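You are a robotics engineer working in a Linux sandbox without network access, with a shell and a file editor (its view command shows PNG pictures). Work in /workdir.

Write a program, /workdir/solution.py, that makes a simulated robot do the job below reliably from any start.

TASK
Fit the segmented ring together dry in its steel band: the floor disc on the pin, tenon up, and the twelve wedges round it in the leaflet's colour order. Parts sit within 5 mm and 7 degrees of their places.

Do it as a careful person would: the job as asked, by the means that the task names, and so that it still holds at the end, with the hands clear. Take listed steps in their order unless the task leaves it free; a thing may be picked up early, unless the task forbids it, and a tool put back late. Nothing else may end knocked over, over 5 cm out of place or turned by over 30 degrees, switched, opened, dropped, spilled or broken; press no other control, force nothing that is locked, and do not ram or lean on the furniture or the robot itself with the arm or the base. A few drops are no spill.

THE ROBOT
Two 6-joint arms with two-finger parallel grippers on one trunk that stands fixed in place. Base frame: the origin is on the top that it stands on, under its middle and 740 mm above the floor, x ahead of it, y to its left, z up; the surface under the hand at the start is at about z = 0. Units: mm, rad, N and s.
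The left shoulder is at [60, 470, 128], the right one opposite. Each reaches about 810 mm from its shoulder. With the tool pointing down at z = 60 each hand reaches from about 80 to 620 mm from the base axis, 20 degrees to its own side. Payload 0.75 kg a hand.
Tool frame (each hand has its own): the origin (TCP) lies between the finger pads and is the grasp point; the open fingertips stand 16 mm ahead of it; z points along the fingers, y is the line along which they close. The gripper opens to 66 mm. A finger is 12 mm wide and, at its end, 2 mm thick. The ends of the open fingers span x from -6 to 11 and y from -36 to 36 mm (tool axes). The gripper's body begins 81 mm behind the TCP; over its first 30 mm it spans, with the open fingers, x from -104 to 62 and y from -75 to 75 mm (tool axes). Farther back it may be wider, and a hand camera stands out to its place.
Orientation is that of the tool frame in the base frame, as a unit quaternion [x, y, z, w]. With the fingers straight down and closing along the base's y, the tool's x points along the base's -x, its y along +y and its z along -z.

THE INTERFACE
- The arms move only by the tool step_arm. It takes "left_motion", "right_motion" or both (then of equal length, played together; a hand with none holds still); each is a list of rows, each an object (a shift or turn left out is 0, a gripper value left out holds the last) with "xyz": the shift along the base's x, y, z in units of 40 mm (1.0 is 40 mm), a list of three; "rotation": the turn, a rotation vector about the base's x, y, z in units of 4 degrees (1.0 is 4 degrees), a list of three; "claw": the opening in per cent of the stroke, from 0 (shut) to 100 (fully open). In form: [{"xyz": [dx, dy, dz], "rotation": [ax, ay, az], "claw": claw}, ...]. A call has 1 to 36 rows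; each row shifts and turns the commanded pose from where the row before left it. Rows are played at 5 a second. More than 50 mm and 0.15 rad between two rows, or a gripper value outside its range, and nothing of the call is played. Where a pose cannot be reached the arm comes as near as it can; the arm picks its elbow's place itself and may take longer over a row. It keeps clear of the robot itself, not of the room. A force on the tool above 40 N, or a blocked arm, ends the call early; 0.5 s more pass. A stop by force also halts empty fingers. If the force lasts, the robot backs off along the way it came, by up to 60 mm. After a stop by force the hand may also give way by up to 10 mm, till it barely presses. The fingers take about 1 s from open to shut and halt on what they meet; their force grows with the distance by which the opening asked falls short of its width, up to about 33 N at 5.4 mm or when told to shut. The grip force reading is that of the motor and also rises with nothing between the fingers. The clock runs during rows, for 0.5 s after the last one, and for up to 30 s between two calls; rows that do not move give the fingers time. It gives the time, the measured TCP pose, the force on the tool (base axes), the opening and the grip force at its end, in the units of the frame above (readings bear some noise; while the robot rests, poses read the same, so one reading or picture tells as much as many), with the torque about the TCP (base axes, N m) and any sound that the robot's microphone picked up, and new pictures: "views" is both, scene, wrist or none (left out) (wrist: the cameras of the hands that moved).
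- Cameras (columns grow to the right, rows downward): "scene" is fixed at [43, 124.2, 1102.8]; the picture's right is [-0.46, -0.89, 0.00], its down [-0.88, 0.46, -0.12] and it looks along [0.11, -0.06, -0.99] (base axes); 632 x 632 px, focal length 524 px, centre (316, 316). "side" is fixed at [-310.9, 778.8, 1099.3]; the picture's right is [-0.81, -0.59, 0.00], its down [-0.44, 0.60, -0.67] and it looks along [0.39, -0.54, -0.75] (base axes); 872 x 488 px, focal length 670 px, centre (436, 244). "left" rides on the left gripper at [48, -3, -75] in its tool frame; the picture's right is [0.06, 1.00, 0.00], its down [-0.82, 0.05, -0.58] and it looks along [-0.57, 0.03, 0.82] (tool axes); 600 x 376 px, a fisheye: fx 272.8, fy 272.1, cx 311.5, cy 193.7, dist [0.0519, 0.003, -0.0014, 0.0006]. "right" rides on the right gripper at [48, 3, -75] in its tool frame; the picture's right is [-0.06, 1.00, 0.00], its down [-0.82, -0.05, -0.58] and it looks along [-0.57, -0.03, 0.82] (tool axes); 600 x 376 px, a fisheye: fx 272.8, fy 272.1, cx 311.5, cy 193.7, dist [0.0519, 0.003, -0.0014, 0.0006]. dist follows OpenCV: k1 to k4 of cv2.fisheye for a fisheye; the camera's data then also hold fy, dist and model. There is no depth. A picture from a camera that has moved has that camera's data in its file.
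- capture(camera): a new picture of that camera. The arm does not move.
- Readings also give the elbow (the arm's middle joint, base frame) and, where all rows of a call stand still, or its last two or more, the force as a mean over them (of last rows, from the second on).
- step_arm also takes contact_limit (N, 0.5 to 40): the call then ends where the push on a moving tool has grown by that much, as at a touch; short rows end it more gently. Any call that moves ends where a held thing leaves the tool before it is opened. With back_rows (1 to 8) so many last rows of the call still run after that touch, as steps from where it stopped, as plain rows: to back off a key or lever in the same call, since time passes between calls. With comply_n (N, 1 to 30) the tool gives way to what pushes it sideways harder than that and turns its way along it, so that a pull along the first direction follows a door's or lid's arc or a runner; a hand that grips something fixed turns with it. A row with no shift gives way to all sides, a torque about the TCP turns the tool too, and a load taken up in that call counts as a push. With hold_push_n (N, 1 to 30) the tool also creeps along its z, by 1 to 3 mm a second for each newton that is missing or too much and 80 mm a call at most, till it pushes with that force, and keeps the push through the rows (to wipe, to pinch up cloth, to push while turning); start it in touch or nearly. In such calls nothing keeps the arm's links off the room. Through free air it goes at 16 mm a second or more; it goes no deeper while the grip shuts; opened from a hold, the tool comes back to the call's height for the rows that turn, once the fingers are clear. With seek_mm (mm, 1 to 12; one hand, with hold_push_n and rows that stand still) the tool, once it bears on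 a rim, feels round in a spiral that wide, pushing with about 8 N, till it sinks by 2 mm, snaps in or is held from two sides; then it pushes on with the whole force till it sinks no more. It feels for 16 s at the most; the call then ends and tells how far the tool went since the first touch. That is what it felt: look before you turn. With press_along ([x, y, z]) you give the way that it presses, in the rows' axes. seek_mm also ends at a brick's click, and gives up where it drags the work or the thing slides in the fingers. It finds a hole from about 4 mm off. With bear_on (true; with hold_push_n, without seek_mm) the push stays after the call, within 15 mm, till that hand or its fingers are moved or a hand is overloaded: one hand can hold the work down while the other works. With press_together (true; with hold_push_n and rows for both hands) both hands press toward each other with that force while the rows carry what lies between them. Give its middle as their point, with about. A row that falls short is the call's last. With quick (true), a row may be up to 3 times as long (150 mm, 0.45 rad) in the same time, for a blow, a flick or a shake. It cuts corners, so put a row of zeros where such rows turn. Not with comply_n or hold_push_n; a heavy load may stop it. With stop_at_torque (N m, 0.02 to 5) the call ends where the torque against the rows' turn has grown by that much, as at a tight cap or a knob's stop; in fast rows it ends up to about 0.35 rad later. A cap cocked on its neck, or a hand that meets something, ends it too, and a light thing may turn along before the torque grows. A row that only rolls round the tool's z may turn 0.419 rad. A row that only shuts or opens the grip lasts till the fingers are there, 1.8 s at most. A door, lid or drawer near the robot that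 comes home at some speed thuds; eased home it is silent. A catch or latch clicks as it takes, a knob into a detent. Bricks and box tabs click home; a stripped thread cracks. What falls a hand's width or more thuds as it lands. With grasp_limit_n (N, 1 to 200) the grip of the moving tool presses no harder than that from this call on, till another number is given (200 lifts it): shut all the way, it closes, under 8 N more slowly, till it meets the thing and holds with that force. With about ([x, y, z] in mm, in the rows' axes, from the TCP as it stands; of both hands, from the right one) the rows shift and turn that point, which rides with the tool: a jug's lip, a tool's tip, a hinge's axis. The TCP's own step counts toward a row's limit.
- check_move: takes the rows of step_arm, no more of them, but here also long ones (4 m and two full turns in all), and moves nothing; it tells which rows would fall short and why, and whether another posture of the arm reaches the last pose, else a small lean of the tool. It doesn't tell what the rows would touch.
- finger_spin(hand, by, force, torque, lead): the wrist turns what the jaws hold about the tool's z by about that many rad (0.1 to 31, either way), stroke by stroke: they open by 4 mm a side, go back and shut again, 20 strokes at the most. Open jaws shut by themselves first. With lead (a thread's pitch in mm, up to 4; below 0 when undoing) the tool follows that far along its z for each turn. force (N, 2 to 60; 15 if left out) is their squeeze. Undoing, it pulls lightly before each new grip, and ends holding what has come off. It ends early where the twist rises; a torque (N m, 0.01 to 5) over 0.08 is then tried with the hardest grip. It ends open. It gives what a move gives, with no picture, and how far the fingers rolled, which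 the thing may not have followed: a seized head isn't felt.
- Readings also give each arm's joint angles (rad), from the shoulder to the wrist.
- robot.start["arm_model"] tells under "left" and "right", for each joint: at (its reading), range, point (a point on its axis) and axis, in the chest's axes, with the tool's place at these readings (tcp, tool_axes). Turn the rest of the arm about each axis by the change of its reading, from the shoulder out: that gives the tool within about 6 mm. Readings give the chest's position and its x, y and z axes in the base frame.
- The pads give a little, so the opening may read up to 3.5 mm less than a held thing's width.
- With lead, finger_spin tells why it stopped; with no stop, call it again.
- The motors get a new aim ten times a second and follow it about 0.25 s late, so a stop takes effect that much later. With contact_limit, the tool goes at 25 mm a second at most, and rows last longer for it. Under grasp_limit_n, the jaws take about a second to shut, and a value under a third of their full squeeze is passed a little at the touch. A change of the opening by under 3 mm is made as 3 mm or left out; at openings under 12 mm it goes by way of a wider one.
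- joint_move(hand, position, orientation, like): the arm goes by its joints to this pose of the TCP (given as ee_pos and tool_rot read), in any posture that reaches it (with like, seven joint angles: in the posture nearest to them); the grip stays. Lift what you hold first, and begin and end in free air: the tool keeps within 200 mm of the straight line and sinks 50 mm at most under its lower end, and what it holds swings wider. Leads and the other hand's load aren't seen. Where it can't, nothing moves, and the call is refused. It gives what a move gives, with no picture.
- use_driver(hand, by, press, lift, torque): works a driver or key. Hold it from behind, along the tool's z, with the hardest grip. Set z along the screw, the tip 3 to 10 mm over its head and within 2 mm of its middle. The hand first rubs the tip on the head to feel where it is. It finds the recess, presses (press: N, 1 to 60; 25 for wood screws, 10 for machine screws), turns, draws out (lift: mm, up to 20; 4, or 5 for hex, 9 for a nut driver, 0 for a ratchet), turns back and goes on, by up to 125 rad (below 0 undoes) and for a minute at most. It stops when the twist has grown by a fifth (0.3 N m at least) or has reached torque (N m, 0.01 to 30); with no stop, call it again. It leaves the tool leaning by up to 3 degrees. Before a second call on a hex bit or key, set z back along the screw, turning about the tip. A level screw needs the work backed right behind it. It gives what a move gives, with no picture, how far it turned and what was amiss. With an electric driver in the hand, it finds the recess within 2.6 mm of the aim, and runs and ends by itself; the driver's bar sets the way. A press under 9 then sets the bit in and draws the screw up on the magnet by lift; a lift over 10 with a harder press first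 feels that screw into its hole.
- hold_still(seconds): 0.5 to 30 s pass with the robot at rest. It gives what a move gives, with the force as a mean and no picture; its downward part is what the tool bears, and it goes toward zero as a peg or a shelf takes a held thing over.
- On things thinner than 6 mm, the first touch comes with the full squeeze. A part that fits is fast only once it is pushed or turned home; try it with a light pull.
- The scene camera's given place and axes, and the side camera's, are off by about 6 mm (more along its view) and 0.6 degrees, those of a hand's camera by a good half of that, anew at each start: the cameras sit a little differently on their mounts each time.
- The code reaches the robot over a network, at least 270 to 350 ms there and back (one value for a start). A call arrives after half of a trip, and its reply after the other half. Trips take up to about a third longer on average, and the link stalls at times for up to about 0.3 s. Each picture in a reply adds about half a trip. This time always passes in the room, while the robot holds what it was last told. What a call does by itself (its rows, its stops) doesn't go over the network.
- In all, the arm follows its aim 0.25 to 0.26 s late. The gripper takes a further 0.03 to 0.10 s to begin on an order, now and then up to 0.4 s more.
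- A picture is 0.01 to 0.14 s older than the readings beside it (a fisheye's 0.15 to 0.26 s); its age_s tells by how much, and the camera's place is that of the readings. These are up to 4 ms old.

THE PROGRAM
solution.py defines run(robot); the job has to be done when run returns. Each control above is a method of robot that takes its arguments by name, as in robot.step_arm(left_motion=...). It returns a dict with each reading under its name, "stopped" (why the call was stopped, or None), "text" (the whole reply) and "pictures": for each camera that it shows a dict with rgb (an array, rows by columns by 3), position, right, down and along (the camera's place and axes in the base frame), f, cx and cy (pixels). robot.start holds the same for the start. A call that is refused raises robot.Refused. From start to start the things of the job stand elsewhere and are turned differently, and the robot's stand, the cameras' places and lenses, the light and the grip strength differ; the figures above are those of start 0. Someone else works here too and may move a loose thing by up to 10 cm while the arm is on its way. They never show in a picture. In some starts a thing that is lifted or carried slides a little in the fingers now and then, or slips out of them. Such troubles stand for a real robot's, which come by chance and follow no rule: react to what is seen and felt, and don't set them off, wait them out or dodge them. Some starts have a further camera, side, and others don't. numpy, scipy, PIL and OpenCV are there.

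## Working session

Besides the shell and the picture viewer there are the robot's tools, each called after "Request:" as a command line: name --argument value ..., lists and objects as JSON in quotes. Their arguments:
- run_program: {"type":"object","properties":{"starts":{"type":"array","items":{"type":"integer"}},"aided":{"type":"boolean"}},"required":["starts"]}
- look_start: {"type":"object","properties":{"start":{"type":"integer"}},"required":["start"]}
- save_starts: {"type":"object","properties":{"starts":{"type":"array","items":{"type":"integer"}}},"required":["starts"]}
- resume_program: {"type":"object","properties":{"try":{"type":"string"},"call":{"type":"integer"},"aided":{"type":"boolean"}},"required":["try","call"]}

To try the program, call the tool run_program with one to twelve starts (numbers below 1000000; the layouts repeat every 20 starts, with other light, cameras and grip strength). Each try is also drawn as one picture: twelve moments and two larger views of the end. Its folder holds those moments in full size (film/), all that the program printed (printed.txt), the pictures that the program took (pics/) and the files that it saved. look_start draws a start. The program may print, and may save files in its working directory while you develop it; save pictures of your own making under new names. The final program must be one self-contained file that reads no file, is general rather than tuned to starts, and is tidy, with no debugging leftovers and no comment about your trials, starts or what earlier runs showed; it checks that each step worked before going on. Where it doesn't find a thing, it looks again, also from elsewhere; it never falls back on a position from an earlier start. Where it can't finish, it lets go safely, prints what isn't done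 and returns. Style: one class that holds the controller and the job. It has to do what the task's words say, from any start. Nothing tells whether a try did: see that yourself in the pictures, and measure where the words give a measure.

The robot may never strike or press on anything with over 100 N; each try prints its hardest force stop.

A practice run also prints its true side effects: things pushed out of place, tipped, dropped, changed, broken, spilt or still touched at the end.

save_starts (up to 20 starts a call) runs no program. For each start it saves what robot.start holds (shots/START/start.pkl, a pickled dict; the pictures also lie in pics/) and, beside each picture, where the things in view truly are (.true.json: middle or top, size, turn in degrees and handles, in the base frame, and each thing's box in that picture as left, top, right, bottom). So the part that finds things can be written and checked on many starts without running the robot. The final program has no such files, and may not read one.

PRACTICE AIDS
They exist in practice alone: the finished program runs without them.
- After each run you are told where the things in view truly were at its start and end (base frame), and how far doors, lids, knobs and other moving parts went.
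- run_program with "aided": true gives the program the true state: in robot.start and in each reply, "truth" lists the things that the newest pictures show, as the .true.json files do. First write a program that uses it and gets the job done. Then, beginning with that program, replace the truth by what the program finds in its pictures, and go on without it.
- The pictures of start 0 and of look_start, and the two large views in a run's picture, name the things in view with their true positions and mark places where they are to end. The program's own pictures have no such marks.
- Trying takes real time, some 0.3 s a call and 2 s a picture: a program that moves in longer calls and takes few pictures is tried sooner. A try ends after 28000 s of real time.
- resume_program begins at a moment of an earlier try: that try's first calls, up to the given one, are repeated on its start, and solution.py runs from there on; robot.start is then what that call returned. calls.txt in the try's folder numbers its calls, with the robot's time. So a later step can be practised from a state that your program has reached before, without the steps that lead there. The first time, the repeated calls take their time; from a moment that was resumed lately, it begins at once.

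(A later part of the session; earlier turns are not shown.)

View /workdir/runs/025_start202/film.png

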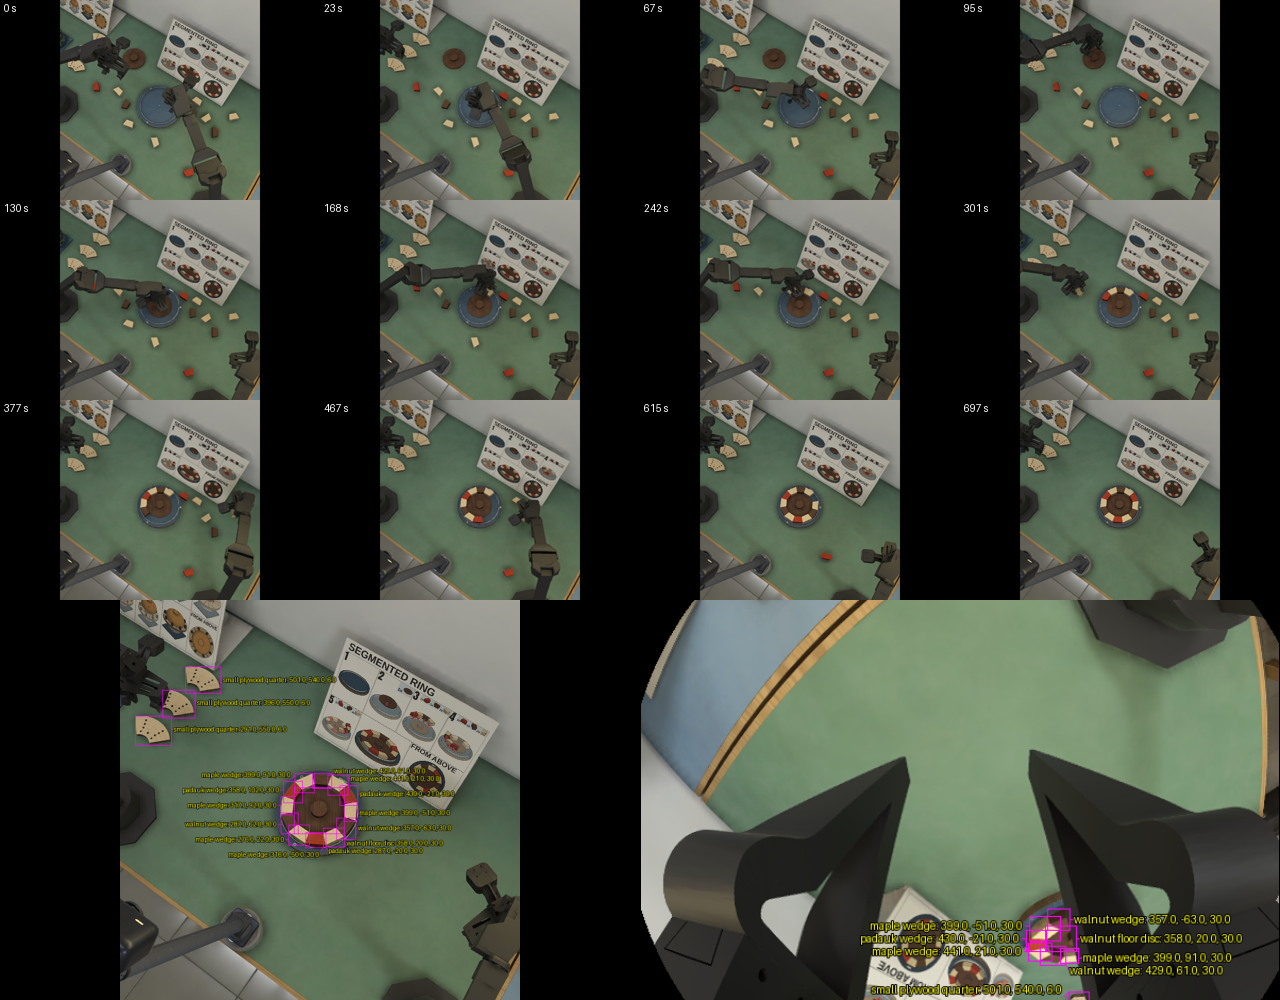

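Request:
run_program --starts '[210,211,212,213,214,215,216,217,218,219]'

```text
start 210: the program ran to its end; ended at 591 s after 232 calls; force stops 0; side effects: none; picture: runs/026_start210/film.png
truly, at the start (base frame, mm): walnut floor disc middle [493.0, 258.0, 12.0], turned 63.0 degrees; maple wedge middle [162.0, 104.0, 12.0], turned 113.0 degrees; padauk wedge middle [144.0, 19.0, 12.0], turned -157.0 degrees; walnut wedge middle [405.0, -216.0, 12.0], turned 107.0 degrees; maple wedge middle [308.0, -246.0, 12.0], turned -112.0 degrees; padauk wedge middle [116.0, -125.0, 12.0], turned 100.0 degrees; walnut wedge middle [213.0, -233.0, 12.0], turned -157.0 degrees; maple wedge middle [429.0, -419.0, 12.0], turned 158.0 degrees; maple wedge middle [270.0, -432.0, 12.0], turned 117.0 degrees; walnut wedge middle [114.0, 201.0, 12.0], turned 108.0 degrees; maple wedge middle [281.0, 242.0, 12.0], turned -152.0 degrees; maple wedge middle [257.0, 378.0, 12.0], turned 126.0 degrees; padauk wedge middle [421.0, 112.0, 12.0], turned 43.0 degrees; leaflet middle [584.0, -69.0, 133.0], turned -89.0 degrees; small plywood quarter middle [346.0, 500.0, 6.0], turned -90.0 degrees; small plywood quarter middle [241.0, 500.0, 6.0], turned -90.0 degrees
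truly, at the end (base frame, mm): walnut floor disc middle [308.0, -30.0, 30.0], turned 64.0 degrees; maple wedge middle [268.0, 42.0, 30.0], turned 30.0 degrees; padauk wedge middle [379.0, -72.0, 30.0], turned -120.0 degrees; walnut wedge middle [380.0, 11.0, 30.0], turned -60.0 degrees; maple wedge middle [347.0, -101.0, 30.0], turned -150.0 degrees; padauk wedge middle [236.0, -69.0, 30.0], turned 120.0 degrees; walnut wedge middle [306.0, -112.0, 30.0], turned 179.0 degrees; maple wedge middle [391.0, -30.0, 30.0], turned -90.0 degrees; maple wedge middle [266.0, -99.0, 30.0], turned 149.0 degrees; walnut wedge middle [238.0, 13.0, 30.0], turned 60.0 degrees; maple wedge middle [350.0, 41.0, 30.0], turned -29.0 degrees; maple wedge middle [226.0, -28.0, 30.0], turned 90.0 degrees; padauk wedge middle [309.0, 52.0, 30.0], turned 0.0 degrees; small plywood quarter middle [241.0, 500.0, 6.0], turned -90.0 degrees; small plywood quarter middle [346.0, 500.0, 6.0], turned -90.0 degrees; small plywood quarter middle [451.0, 490.0, 6.0], turned -90.0 degrees
The ring is fitted.

start 211: the program ran to its end; ended at 578 s after 229 calls; force stops 0; side effects: none; picture: runs/026_start211/film.png
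truly, at the start (base frame, mm): walnut floor disc middle [353.0, 314.0, 12.0], turned 90.0 degrees; maple wedge middle [243.0, -154.0, 12.0], turned -171.0 degrees; padauk wedge middle [467.0, -329.0, 12.0], turned 171.0 degrees; walnut wedge middle [206.0, -355.0, 12.0], turned 10.0 degrees; maple wedge middle [265.0, -418.0, 12.0], turned -31.0 degrees; padauk wedge middle [121.0, -164.0, 12.0], turned -46.0 degrees; walnut wedge middle [296.0, -230.0, 12.0], turned -33.0 degrees; maple wedge middle [448.0, -195.0, 12.0], turned -155.0 degrees; maple wedge middle [152.0, -257.0, 12.0], turned 104.0 degrees; walnut wedge middle [146.0, 162.0, 12.0], turned 41.0 degrees; maple wedge middle [185.0, 301.0, 12.0], turned -82.0 degrees; maple wedge middle [154.0, -103.0, 12.0], turned 1.0 degrees; padauk wedge middle [337.0, 144.0, 12.0], turned 94.0 degrees; leaflet middle [597.0, -46.0, 133.0], turned -91.0 degrees; small plywood quarter middle [346.0, 500.0, 6.0], turned -90.0 degrees; small plywood quarter middle [241.0, 500.0, 6.0], turned -90.0 degrees
truly, at the end (base frame, mm): walnut floor disc middle [308.0, -30.0, 30.0], turned 89.0 degrees; maple wedge middle [348.0, -102.0, 30.0], turned -150.0 degrees; padauk wedge middle [379.0, -72.0, 30.0], turned -120.0 degrees; walnut wedge middle [307.0, -111.0, 30.0], turned 180.0 degrees; maple wedge middle [267.0, -100.0, 30.0], turned 150.0 degrees; padauk wedge middle [237.0, -70.0, 30.0], turned 120.0 degrees; walnut wedge middle [237.0, 12.0, 30.0], turned 60.0 degrees; maple wedge middle [391.0, -29.0, 30.0], turned -90.0 degrees; maple wedge middle [227.0, -29.0, 30.0], turned 90.0 degrees; walnut wedge middle [380.0, 12.0, 30.0], turned -60.0 degrees; maple wedge middle [349.0, 40.0, 30.0], turned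 -30.0 degrees; maple wedge middle [267.0, 42.0, 30.0], turned 30.0 degrees; padauk wedge middle [308.0, 52.0, 30.0], turned 0.0 degrees; small plywood quarter middle [241.0, 500.0, 6.0], turned -90.0 degrees; small plywood quarter middle [346.0, 500.0, 6.0], turned -90.0 degrees; small plywood quarter middle [451.0, 490.0, 6.0], turned -90.0 degrees
The ring is fitted.

start 212: the program ran to its end; ended at 626 s after 234 calls; force stops 0; side effects: none; picture: runs/026_start212/film.png
truly, at the start (base frame, mm): walnut floor disc middle [353.0, 333.0, 12.0], turned -101.0 degrees; maple wedge middle [116.0, -198.0, 12.0], turned 165.0 degrees; padauk wedge middle [280.0, -94.0, 12.0], turned -74.0 degrees; walnut wedge middle [157.0, -137.0, 12.0], turned 156.0 degrees; maple wedge middle [518.0, -313.0, 12.0], turned 85.0 degrees; padauk wedge middle [324.0, -185.0, 12.0], turned 83.0 degrees; walnut wedge middle [412.0, -211.0, 12.0], turned -137.0 degrees; maple wedge middle [365.0, -91.0, 12.0], turned 7.0 degrees; maple wedge middle [319.0, -332.0, 12.0], turned -141.0 degrees; walnut wedge middle [475.0, -30.0, 12.0], turned 82.0 degrees; maple wedge middle [456.0, 201.0, 12.0], turned -142.0 degrees; maple wedge middle [108.0, 166.0, 12.0], turned -90.0 degrees; padauk wedge middle [183.0, 123.0, 12.0], turned -67.0 degrees; leaflet middle [627.0, 2.0, 133.0], turned -89.0 degrees
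truly, at the end (base frame, mm): walnut floor disc middle [358.0, 70.0, 30.0], turned -11.0 degrees; maple wedge middle [440.0, 70.0, 30.0], turned -89.0 degrees; padauk wedge middle [286.0, 30.0, 30.0], turned 120.0 degrees; walnut wedge middle [429.0, 111.0, 30.0], turned -59.0 degrees; maple wedge middle [275.0, 71.0, 30.0], turned 90.0 degrees; padauk wedge middle [429.0, 28.0, 30.0], turned -120.0 degrees; walnut wedge middle [356.0, -13.0, 30.0], turned 179.0 degrees; maple wedge middle [397.0, -2.0, 30.0], turned -150.0 degrees; maple wedge middle [316.0, -1.0, 30.0], turned 149.0 degrees; walnut wedge middle [287.0, 112.0, 30.0], turned 60.0 degrees; maple wedge middle [317.0, 141.0, 30.0], turned 30.0 degrees; maple wedge middle [399.0, 141.0, 30.0], turned -29.0 degrees; padauk wedge middle [358.0, 151.0, 30.0], turned 0.0 degrees; small plywood quarter middle [291.0, 600.0, 6.0], turned -90.0 degrees; small plywood quarter middle [396.0, 600.0, 6.0], turned -90.0 degrees; t-nut board middle [338.0, -665.0, 9.0], turned -90.0 degrees
The ring is fitted.

start 213: the program ran to its end; ended at 623 s after 239 calls; force stops 0; side effects: none; picture: runs/026_start213/film.png
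truly, at the start (base frame, mm): walnut floor disc middle [478.0, 290.0, 12.0], turned -79.0 degrees; maple wedge middle [319.0, -212.0, 12.0], turned 38.0 degrees; padauk wedge middle [463.0, -186.0, 12.0], turned -68.0 degrees; walnut wedge middle [200.0, -163.0, 12.0], turned 150.0 degrees; maple wedge middle [479.0, -396.0, 12.0], turned 96.0 degrees; padauk wedge middle [388.0, -154.0, 12.0], turned -96.0 degrees; walnut wedge middle [405.0, -254.0, 12.0], turned -87.0 degrees; maple wedge middle [461.0, -106.0, 12.0], turned -92.0 degrees; maple wedge middle [238.0, -389.0, 12.0], turned 73.0 degrees; walnut wedge middle [402.0, 89.0, 12.0], turned 100.0 degrees; maple wedge middle [221.0, 121.0, 12.0], turned -156.0 degrees; maple wedge middle [224.0, 302.0, 12.0], turned -37.0 degrees; padauk wedge middle [427.0, 171.0, 12.0], turned 166.0 degrees; leaflet middle [603.0, -134.0, 133.0], turned -90.0 degrees; small plywood quarter middle [346.0, 500.0, 6.0], turned -90.0 degrees; small plywood quarter middle [451.0, 490.0, 6.0], turned -90.0 degrees
truly, at the end (base frame, mm): walnut floor disc middle [308.0, -30.0, 30.0], turned -78.0 degrees; maple wedge middle [226.0, -29.0, 30.0], turned 90.0 degrees; padauk wedge middle [378.0, -74.0, 30.0], turned -121.0 degrees; walnut wedge middle [237.0, 12.0, 30.0], turned 60.0 degrees; maple wedge middle [266.0, -101.0, 30.0], turned 149.0 degrees; padauk wedge middle [237.0, -70.0, 30.0], turned 120.0 degrees; walnut wedge middle [306.0, -113.0, 30.0], turned 179.0 degrees; maple wedge middle [347.0, -103.0, 30.0], turned -151.0 degrees; maple wedge middle [391.0, -30.0, 30.0], turned -90.0 degrees; walnut wedge middle [380.0, 11.0, 30.0], turned -60.0 degrees; maple wedge middle [267.0, 41.0, 30.0], turned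 30.0 degrees; maple wedge middle [350.0, 40.0, 30.0], turned -30.0 degrees; padauk wedge middle [308.0, 52.0, 30.0], turned 0.0 degrees; small plywood quarter middle [346.0, 500.0, 6.0], turned -90.0 degrees; small plywood quarter middle [241.0, 500.0, 6.0], turned -90.0 degrees; small plywood quarter middle [451.0, 490.0, 6.0], turned -90.0 degrees
The ring is fitted.

start 214: the program ran to its end; ended at 745 s after 283 calls; force stops 0; side effects: none; picture: runs/026_start214/film.png
truly, at the start (base frame, mm): walnut floor disc middle [449.0, 328.0, 12.0], turned 86.0 degrees; maple wedge middle [42.0, -191.0, 12.0], turned -143.0 degrees; padauk wedge middle [39.0, -104.0, 12.0], turned -162.0 degrees; walnut wedge middle [393.0, 120.0, 12.0], turned 122.0 degrees; maple wedge middle [199.0, -379.0, 12.0], turned 56.0 degrees; padauk wedge middle [339.0, -256.0, 12.0], turned 109.0 degrees; walnut wedge middle [489.0, -329.0, 12.0], turned 73.0 degrees; maple wedge middle [217.0, -288.0, 12.0], turned -82.0 degrees; maple wedge middle [328.0, -114.0, 12.0], turned 61.0 degrees; walnut wedge middle [331.0, 228.0, 12.0], turned 37.0 degrees; maple wedge middle [252.0, 178.0, 12.0], turned 166.0 degrees; maple wedge middle [176.0, -177.0, 12.0], turned 49.0 degrees; padauk wedge middle [287.0, 357.0, 12.0], turned -36.0 degrees; leaflet middle [545.0, -42.0, 133.0], turned -91.0 degrees; small plywood quarter middle [401.0, 540.0, 6.0], turned -90.0 degrees; small plywood quarter middle [296.0, 550.0, 6.0], turned -90.0 degrees
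truly, at the end (base frame, mm): walnut floor disc middle [258.0, 20.0, 30.0], turned 177.0 degrees; maple wedge middle [216.0, -50.0, 30.0], turned 150.0 degrees; padauk wedge middle [186.0, -20.0, 30.0], turned 120.0 degrees; walnut wedge middle [188.0, 62.0, 30.0], turned 60.0 degrees; maple wedge middle [340.0, 21.0, 30.0], turned -89.0 degrees; padauk wedge middle [330.0, -20.0, 30.0], turned -120.0 degrees; walnut wedge middle [257.0, -62.0, 30.0], turned 180.0 degrees; maple wedge middle [217.0, 92.0, 30.0], turned 30.0 degrees; maple wedge middle [299.0, 91.0, 30.0], turned -30.0 degrees; walnut wedge middle [329.0, 62.0, 30.0], turned -59.0 degrees; maple wedge middle [299.0, -52.0, 30.0], turned -151.0 degrees; maple wedge middle [176.0, 21.0, 30.0], turned 90.0 degrees; padauk wedge middle [258.0, 103.0, 30.0], turned 0.0 degrees; small plywood quarter middle [296.0, 550.0, 6.0], turned -90.0 degrees; small plywood quarter middle [191.0, 550.0, 6.0], turned -90.0 degrees; small plywood quarter middle [401.0, 540.0, 6.0], turned -90.0 degrees
Setback: the left arm stopped: stopped in row 5 (left hand): the held thing left the tool; the commanded pose is now the measured one
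The ring is fitted.

start 215: the program ran to its end; ended at 605 s after 233 calls; force stops 0; side effects: none; picture: runs/026_start215/film.png
truly, at the start (base frame, mm): walnut floor disc middle [485.0, 236.0, 12.0], turned 171.0 degrees; maple wedge middle [341.0, -204.0, 12.0], turned -82.0 degrees; padauk wedge middle [229.0, -207.0, 12.0], turned -13.0 degrees; walnut wedge middle [153.0, -20.0, 12.0], turned -114.0 degrees; maple wedge middle [364.0, -275.0, 12.0], turned 80.0 degrees; padauk wedge middle [493.0, -179.0, 12.0], turned -116.0 degrees; walnut wedge middle [482.0, -278.0, 12.0], turned -116.0 degrees; maple wedge middle [508.0, -373.0, 12.0], turned 137.0 degrees; maple wedge middle [224.0, -399.0, 12.0], turned -91.0 degrees; walnut wedge middle [267.0, 286.0, 12.0], turned -40.0 degrees; maple wedge middle [215.0, 216.0, 12.0], turned 157.0 degrees; maple wedge middle [360.0, 164.0, 12.0], turned -170.0 degrees; padauk wedge middle [493.0, 88.0, 12.0], turned -177.0 degrees; leaflet middle [643.0, -90.0, 133.0], turned -90.0 degrees; small plywood quarter middle [396.0, 500.0, 6.0], turned -90.0 degrees; small plywood quarter middle [291.0, 500.0, 6.0], turned -90.0 degrees
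truly, at the end (base frame, mm): walnut floor disc middle [358.0, -30.0, 30.0], turned -129.0 degrees; maple wedge middle [277.0, -29.0, 30.0], turned 89.0 degrees; padauk wedge middle [429.0, -70.0, 30.0], turned -120.0 degrees; walnut wedge middle [430.0, 11.0, 30.0], turned -60.0 degrees; maple wedge middle [441.0, -30.0, 30.0], turned -90.0 degrees; padauk wedge middle [287.0, -70.0, 30.0], turned 119.0 degrees; walnut wedge middle [356.0, -112.0, 30.0], turned 179.0 degrees; maple wedge middle [398.0, -101.0, 30.0], turned -150.0 degrees; maple wedge middle [315.0, -101.0, 30.0], turned 149.0 degrees; walnut wedge middle [287.0, 12.0, 30.0], turned 60.0 degrees; maple wedge middle [317.0, 42.0, 30.0], turned 30.0 degrees; maple wedge middle [400.0, 41.0, 30.0], turned -29.0 degrees; padauk wedge middle [358.0, 52.0, 30.0], turned 0.0 degrees; small plywood quarter middle [291.0, 500.0, 6.0], turned -90.0 degrees; small plywood quarter middle [396.0, 500.0, 6.0], turned -90.0 degrees; small plywood quarter middle [501.0, 490.0, 6.0], turned -90.0 degrees
The ring is fitted.

start 216: the program ran to its end; ended at 614 s after 239 calls; force stops 0; side effects: none; picture: runs/026_start216/film.png
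truly, at the start (base frame, mm): walnut floor disc middle [429.0, 365.0, 12.0], turned -88.0 degrees; maple wedge middle [439.0, -317.0, 12.0], turned -108.0 degrees; padauk wedge middle [119.0, -288.0, 12.0], turned 36.0 degrees; walnut wedge middle [117.0, -186.0, 12.0], turned 101.0 degrees; maple wedge middle [66.0, -78.0, 12.0], turned -55.0 degrees; padauk wedge middle [401.0, -88.0, 12.0], turned -101.0 degrees; walnut wedge middle [220.0, -323.0, 12.0], turned 85.0 degrees; maple wedge middle [372.0, -221.0, 12.0], turned 59.0 degrees; maple wedge middle [227.0, -160.0, 12.0], turned -49.0 degrees; walnut wedge middle [330.0, 240.0, 12.0], turned -13.0 degrees; maple wedge middle [105.0, 135.0, 12.0], turned -168.0 degrees; maple wedge middle [405.0, -11.0, 12.0], turned -90.0 degrees; padauk wedge middle [254.0, 272.0, 12.0], turned -103.0 degrees; leaflet middle [536.0, -1.0, 133.0], turned -90.0 degrees; small plywood quarter middle [401.0, 540.0, 6.0], turned -90.0 degrees; small plywood quarter middle [296.0, 550.0, 6.0], turned -90.0 degrees
truly, at the end (base frame, mm): walnut floor disc middle [258.0, 20.0, 30.0], turned -28.0 degrees; maple wedge middle [176.0, 22.0, 30.0], turned 89.0 degrees; padauk wedge middle [185.0, -19.0, 30.0], turned 119.0 degrees; walnut wedge middle [187.0, 63.0, 30.0], turned 59.0 degrees; maple wedge middle [340.0, 20.0, 30.0], turned -89.0 degrees; padauk wedge middle [329.0, -21.0, 30.0], turned -120.0 degrees; walnut wedge middle [257.0, -62.0, 30.0], turned 180.0 degrees; maple wedge middle [299.0, -52.0, 30.0], turned -150.0 degrees; maple wedge middle [216.0, -49.0, 30.0], turned 150.0 degrees; walnut wedge middle [330.0, 61.0, 30.0], turned -59.0 degrees; maple wedge middle [218.0, 92.0, 30.0], turned 30.0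 degrees; maple wedge middle [299.0, 91.0, 30.0], turned -30.0 degrees; padauk wedge middle [259.0, 103.0, 30.0], turned 0.0 degrees; small plywood quarter middle [296.0, 550.0, 6.0], turned -90.0 degrees; small plywood quarter middle [191.0, 550.0, 6.0], turned -90.0 degrees; small plywood quarter middle [401.0, 540.0, 6.0], turned -90.0 degrees
The ring is fitted.

start 217: the program ran to its end; ended at 623 s after 238 calls; force stops 0; side effects: none; picture: runs/026_start217/film.png
truly, at the start (base frame, mm): walnut floor disc middle [432.0, 357.0, 12.0], turned 90.0 degrees; maple wedge middle [323.0, -354.0, 12.0], turned 142.0 degrees; padauk wedge middle [193.0, -133.0, 12.0], turned 28.0 degrees; walnut wedge middle [296.0, -168.0, 12.0], turned 99.0 degrees; maple wedge middle [352.0, -164.0, 12.0], turned 105.0 degrees; padauk wedge middle [418.0, -334.0, 12.0], turned -94.0 degrees; walnut wedge middle [234.0, -261.0, 12.0], turned 68.0 degrees; maple wedge middle [474.0, -216.0, 12.0], turned 89.0 degrees; maple wedge middle [303.0, -273.0, 12.0], turned 72.0 degrees; walnut wedge middle [304.0, 160.0, 12.0], turned -118.0 degrees; maple wedge middle [499.0, 243.0, 12.0], turned 164.0 degrees; maple wedge middle [139.0, 214.0, 12.0], turned -174.0 degrees; padauk wedge middle [497.0, 96.0, 12.0], turned 167.0 degrees; leaflet middle [646.0, -70.0, 133.0], turned -90.0 degrees; small plywood quarter middle [396.0, 550.0, 6.0], turned -90.0 degrees; small plywood quarter middle [291.0, 550.0, 6.0], turned -90.0 degrees
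truly, at the end (base frame, mm): walnut floor disc middle [358.0, 20.0, 30.0], turned 150.0 degrees; maple wedge middle [276.0, 21.0, 30.0], turned 90.0 degrees; padauk wedge middle [429.0, -22.0, 30.0], turned -120.0 degrees; walnut wedge middle [287.0, 62.0, 30.0], turned 60.0 degrees; maple wedge middle [397.0, -51.0, 30.0], turned -150.0 degrees; padauk wedge middle [287.0, -20.0, 30.0], turned 119.0 degrees; walnut wedge middle [356.0, -62.0, 30.0], turned 179.0 degrees; maple wedge middle [440.0, 20.0, 30.0], turned -90.0 degrees; maple wedge middle [316.0, -51.0, 30.0], turned 149.0 degrees; walnut wedge middle [430.0, 60.0, 30.0], turned -60.0 degrees; maple wedge middle [318.0, 91.0, 30.0], turned 30.0 degrees; maple wedge middle [399.0, 90.0, 30.0], turned -29.0 degrees; padauk wedge middle [359.0, 102.0, 30.0], turned 0.0 degrees; small plywood quarter middle [291.0, 550.0, 6.0], turned -90.0 degrees; small plywood quarter middle [396.0, 550.0, 6.0], turned -90.0 degrees; small plywood quarter middle [501.0, 540.0, 6.0], turned -90.0 degrees
The ring is fitted.

start 218: the program ran to its end; ended at 628 s after 243 calls; force stops 0; side effects: none; picture: runs/026_start218/film.png
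truly, at the start (base frame, mm): walnut floor disc middle [364.0, 340.0, 12.0], turned 61.0 degrees; maple wedge middle [170.0, -133.0, 12.0], turned 30.0 degrees; padauk wedge middle [266.0, -192.0, 12.0], turned -84.0 degrees; walnut wedge middle [205.0, -60.0, 12.0], turned -168.0 degrees; maple wedge middle [200.0, -265.0, 12.0], turned 74.0 degrees; padauk wedge middle [352.0, -175.0, 12.0], turned 94.0 degrees; walnut wedge middle [261.0, -125.0, 12.0], turned 177.0 degrees; maple wedge middle [419.0, -226.0, 12.0], turned 84.0 degrees; maple wedge middle [410.0, -113.0, 12.0], turned -73.0 degrees; walnut wedge middle [158.0, 348.0, 12.0], turned 68.0 degrees; maple wedge middle [490.0, 195.0, 12.0], turned 42.0 degrees; maple wedge middle [439.0, -14.0, 12.0], turned -108.0 degrees; padauk wedge middle [220.0, 239.0, 12.0], turned -146.0 degrees; t-nut board middle [288.0, -665.0, 9.0], turned -90.0 degrees; small plywood quarter middle [346.0, 600.0, 6.0], turned -90.0 degrees; small plywood quarter middle [241.0, 600.0, 6.0], turned -90.0 degrees
truly, at the end (base frame, mm): walnut floor disc middle [308.0, 70.0, 30.0], turned 154.0 degrees; maple wedge middle [347.0, -3.0, 30.0], turned -151.0 degrees; padauk wedge middle [236.0, 31.0, 30.0], turned 119.0 degrees; walnut wedge middle [380.0, 112.0, 30.0], turned -60.0 degrees; maple wedge middle [266.0, 0.0, 30.0], turned 149.0 degrees; padauk wedge middle [378.0, 27.0, 30.0], turned -120.0 degrees; walnut wedge middle [306.0, -13.0, 30.0], turned 179.0 degrees; maple wedge middle [268.0, 142.0, 30.0], turned 30.0 degrees; maple wedge middle [225.0, 72.0, 30.0], turned 90.0 degrees; walnut wedge middle [238.0, 112.0, 30.0], turned 60.0 degrees; maple wedge middle [350.0, 141.0, 30.0], turned -30.0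 degrees; maple wedge middle [391.0, 71.0, 30.0], turned -90.0 degrees; padauk wedge middle [309.0, 153.0, 30.0], turned 0.0 degrees; small plywood quarter middle [241.0, 600.0, 6.0], turned -90.0 degrees; small plywood quarter middle [346.0, 600.0, 6.0], turned -90.0 degrees; t-nut board middle [288.0, -665.0, 9.0], turned -90.0 degrees
The ring is fitted.

start 219: the program ran to its end; ended at 692 s after 259 calls; force stops 0; side effects: none; picture: runs/026_start219/film.png
truly, at the start (base frame, mm): walnut floor disc middle [455.0, 397.0, 12.0], turned 24.0 degrees; maple wedge middle [507.0, -23.0, 12.0], turned -10.0 degrees; padauk wedge middle [437.0, -114.0, 12.0], turned -106.0 degrees; walnut wedge middle [594.0, -309.0, 12.0], turned 62.0 degrees; maple wedge middle [463.0, -190.0, 12.0], turned -119.0 degrees; padauk wedge middle [307.0, -105.0, 12.0], turned -6.0 degrees; walnut wedge middle [162.0, 16.0, 12.0], turned -94.0 degrees; maple wedge middle [351.0, -267.0, 12.0], turned 176.0 degrees; maple wedge middle [497.0, -319.0, 12.0], turned 176.0 degrees; walnut wedge middle [150.0, 196.0, 12.0], turned -127.0 degrees; maple wedge middle [287.0, 264.0, 12.0], turned -95.0 degrees; maple wedge middle [177.0, 373.0, 12.0], turned 29.0 degrees; padauk wedge middle [133.0, 116.0, 12.0], turned 62.0 degrees; small plywood quarter middle [396.0, 600.0, 6.0], turned -90.0 degrees; small plywood quarter middle [291.0, 600.0, 6.0], turned -90.0 degrees; small plywood quarter middle [501.0, 590.0, 6.0], turned -90.0 degrees
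truly, at the end (base frame, mm): walnut floor disc middle [358.0, 70.0, 30.0], turned 114.0 degrees; maple wedge middle [441.0, 70.0, 30.0], turned -90.0 degrees; padauk wedge middle [287.0, 29.0, 30.0], turned 120.0 degrees; walnut wedge middle [358.0, -13.0, 30.0], turned 180.0 degrees; maple wedge middle [317.0, -1.0, 30.0], turned 150.0 degrees; padauk wedge middle [429.0, 30.0, 30.0], turned -120.0 degrees; walnut wedge middle [430.0, 111.0, 30.0], turned -60.0 degrees; maple wedge middle [318.0, 141.0, 30.0], turned 30.0 degrees; maple wedge middle [275.0, 71.0, 30.0], turned 90.0 degrees; walnut wedge middle [289.0, 111.0, 30.0], turned 60.0 degrees; maple wedge middle [400.0, 141.0, 30.0], turned -30.0 degrees; maple wedge middle [398.0, -2.0, 30.0], turned -150.0 degrees; padauk wedge middle [359.0, 152.0, 30.0], turned 0.0 degrees; small plywood quarter middle [291.0, 600.0, 6.0], turned -90.0 degrees; small plywood quarter middle [396.0, 600.0, 6.0], turned -90.0 degrees; t-nut board middle [338.0, -665.0, 9.0], turned -90.0 degrees
The ring is fitted.
```

```bash
cd /workdir && for r in runs/025_* runs/026_*; do cmp -s solution.py $r/solution.py || echo differs $r; done; grep -c "Setback" runs/025_*/printed.txt runs/026_*/printed.txt | grep -v ":0"
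python3 - <<'E'
import numpy as np
ORDER=("maple","walnut","maple","padauk")*3
ends={213:((308,-30),"m 226 -29 90;p 378 -74 -121;w 237 12 60;m 266 -101 149;p 237 -70 120;w 306 -113 179;m 347 -103 -151;m 391 -30 -90;w 380 11 -60;m 267 41 30;m 350 40 -30;p 308 52 0"),
218:((308,70),"m 347 -3 -151;p 236 31 119;w 380 112 -60;m 266 0 149;p 378 27 -120;w 306 -13 179;m 268 142 30;m 225 72 90;w 238 112 60;m 350 141 -30;m 391 71 -90;p 309 153 0"),
216:((258,20),"m 176 22 89;p 185 -19 119;w 187 63 59;m 340 20 -89;p 329 -21 -120;w 257 -62 180;m 299 -52 -150;m 216 -49 150;w 330 61 -59;m 218 92 30;m 299 91 -30;p 259 103 0"),
214:((258,20),"m 216 -50 150;p 186 -20 120;w 188 62 60;m 340 21 -89;p 330 -20 -120;w 257 -62 180;m 217 92 30;m 299 91 -30;w 329 62 -59;m 299 -52 -151;m 176 21 90;p 258 103 0")}
for s,(c,t) in ends.items():
    d,a,ok=[],[],True
    for e in t.split(';'):
        k,x,y,yaw=e.split(); v=np.array([float(x),float(y)])-c; n=round(np.degrees(np.arctan2(v[1],v[0]))/30)%12
        d.append(np.linalg.norm(v-82*np.array([np.cos(n*np.pi/6),np.sin(n*np.pi/6)]))); a.append(abs((float(yaw)-(30*n-90)+180)%360-180)); ok&=ORDER[n][0]==k
    print(s,'worst mm',round(max(d),1),'worst deg',max(a),'order ok',ok)
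E
```

```text
runs/025_start202/printed.txt:1
runs/026_start214/printed.txt:1
213 worst mm 3.2 worst deg 1.0 order ok True
218 worst mm 2.8 worst deg 1.0 order ok True
216 worst mm 2.8 worst deg 1.0 order ok True
214 worst mm 1.4 worst deg 1.0 order ok True
```

View /workdir/runs/026_start214/film.png

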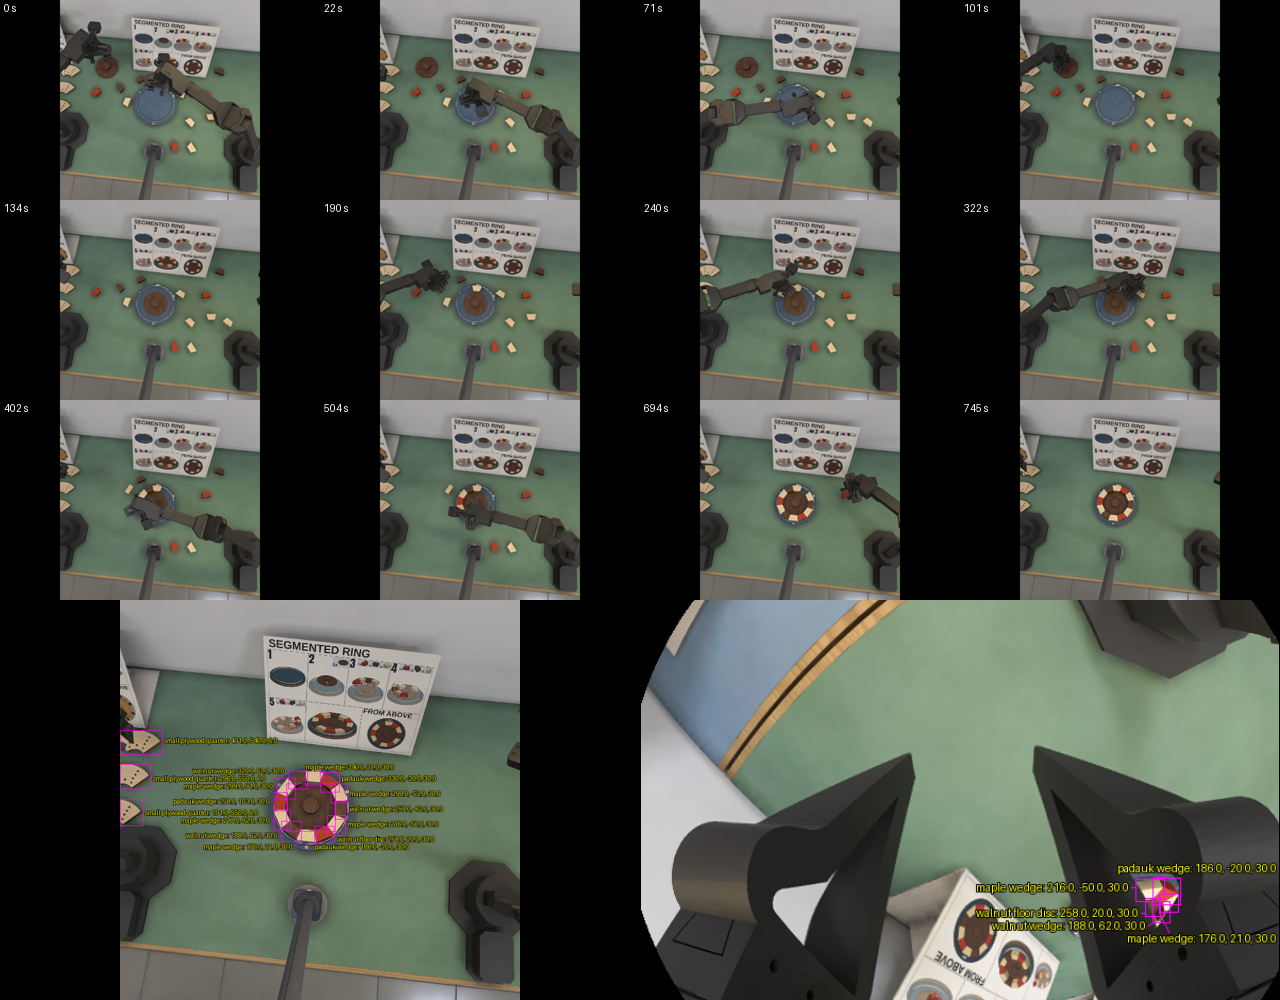

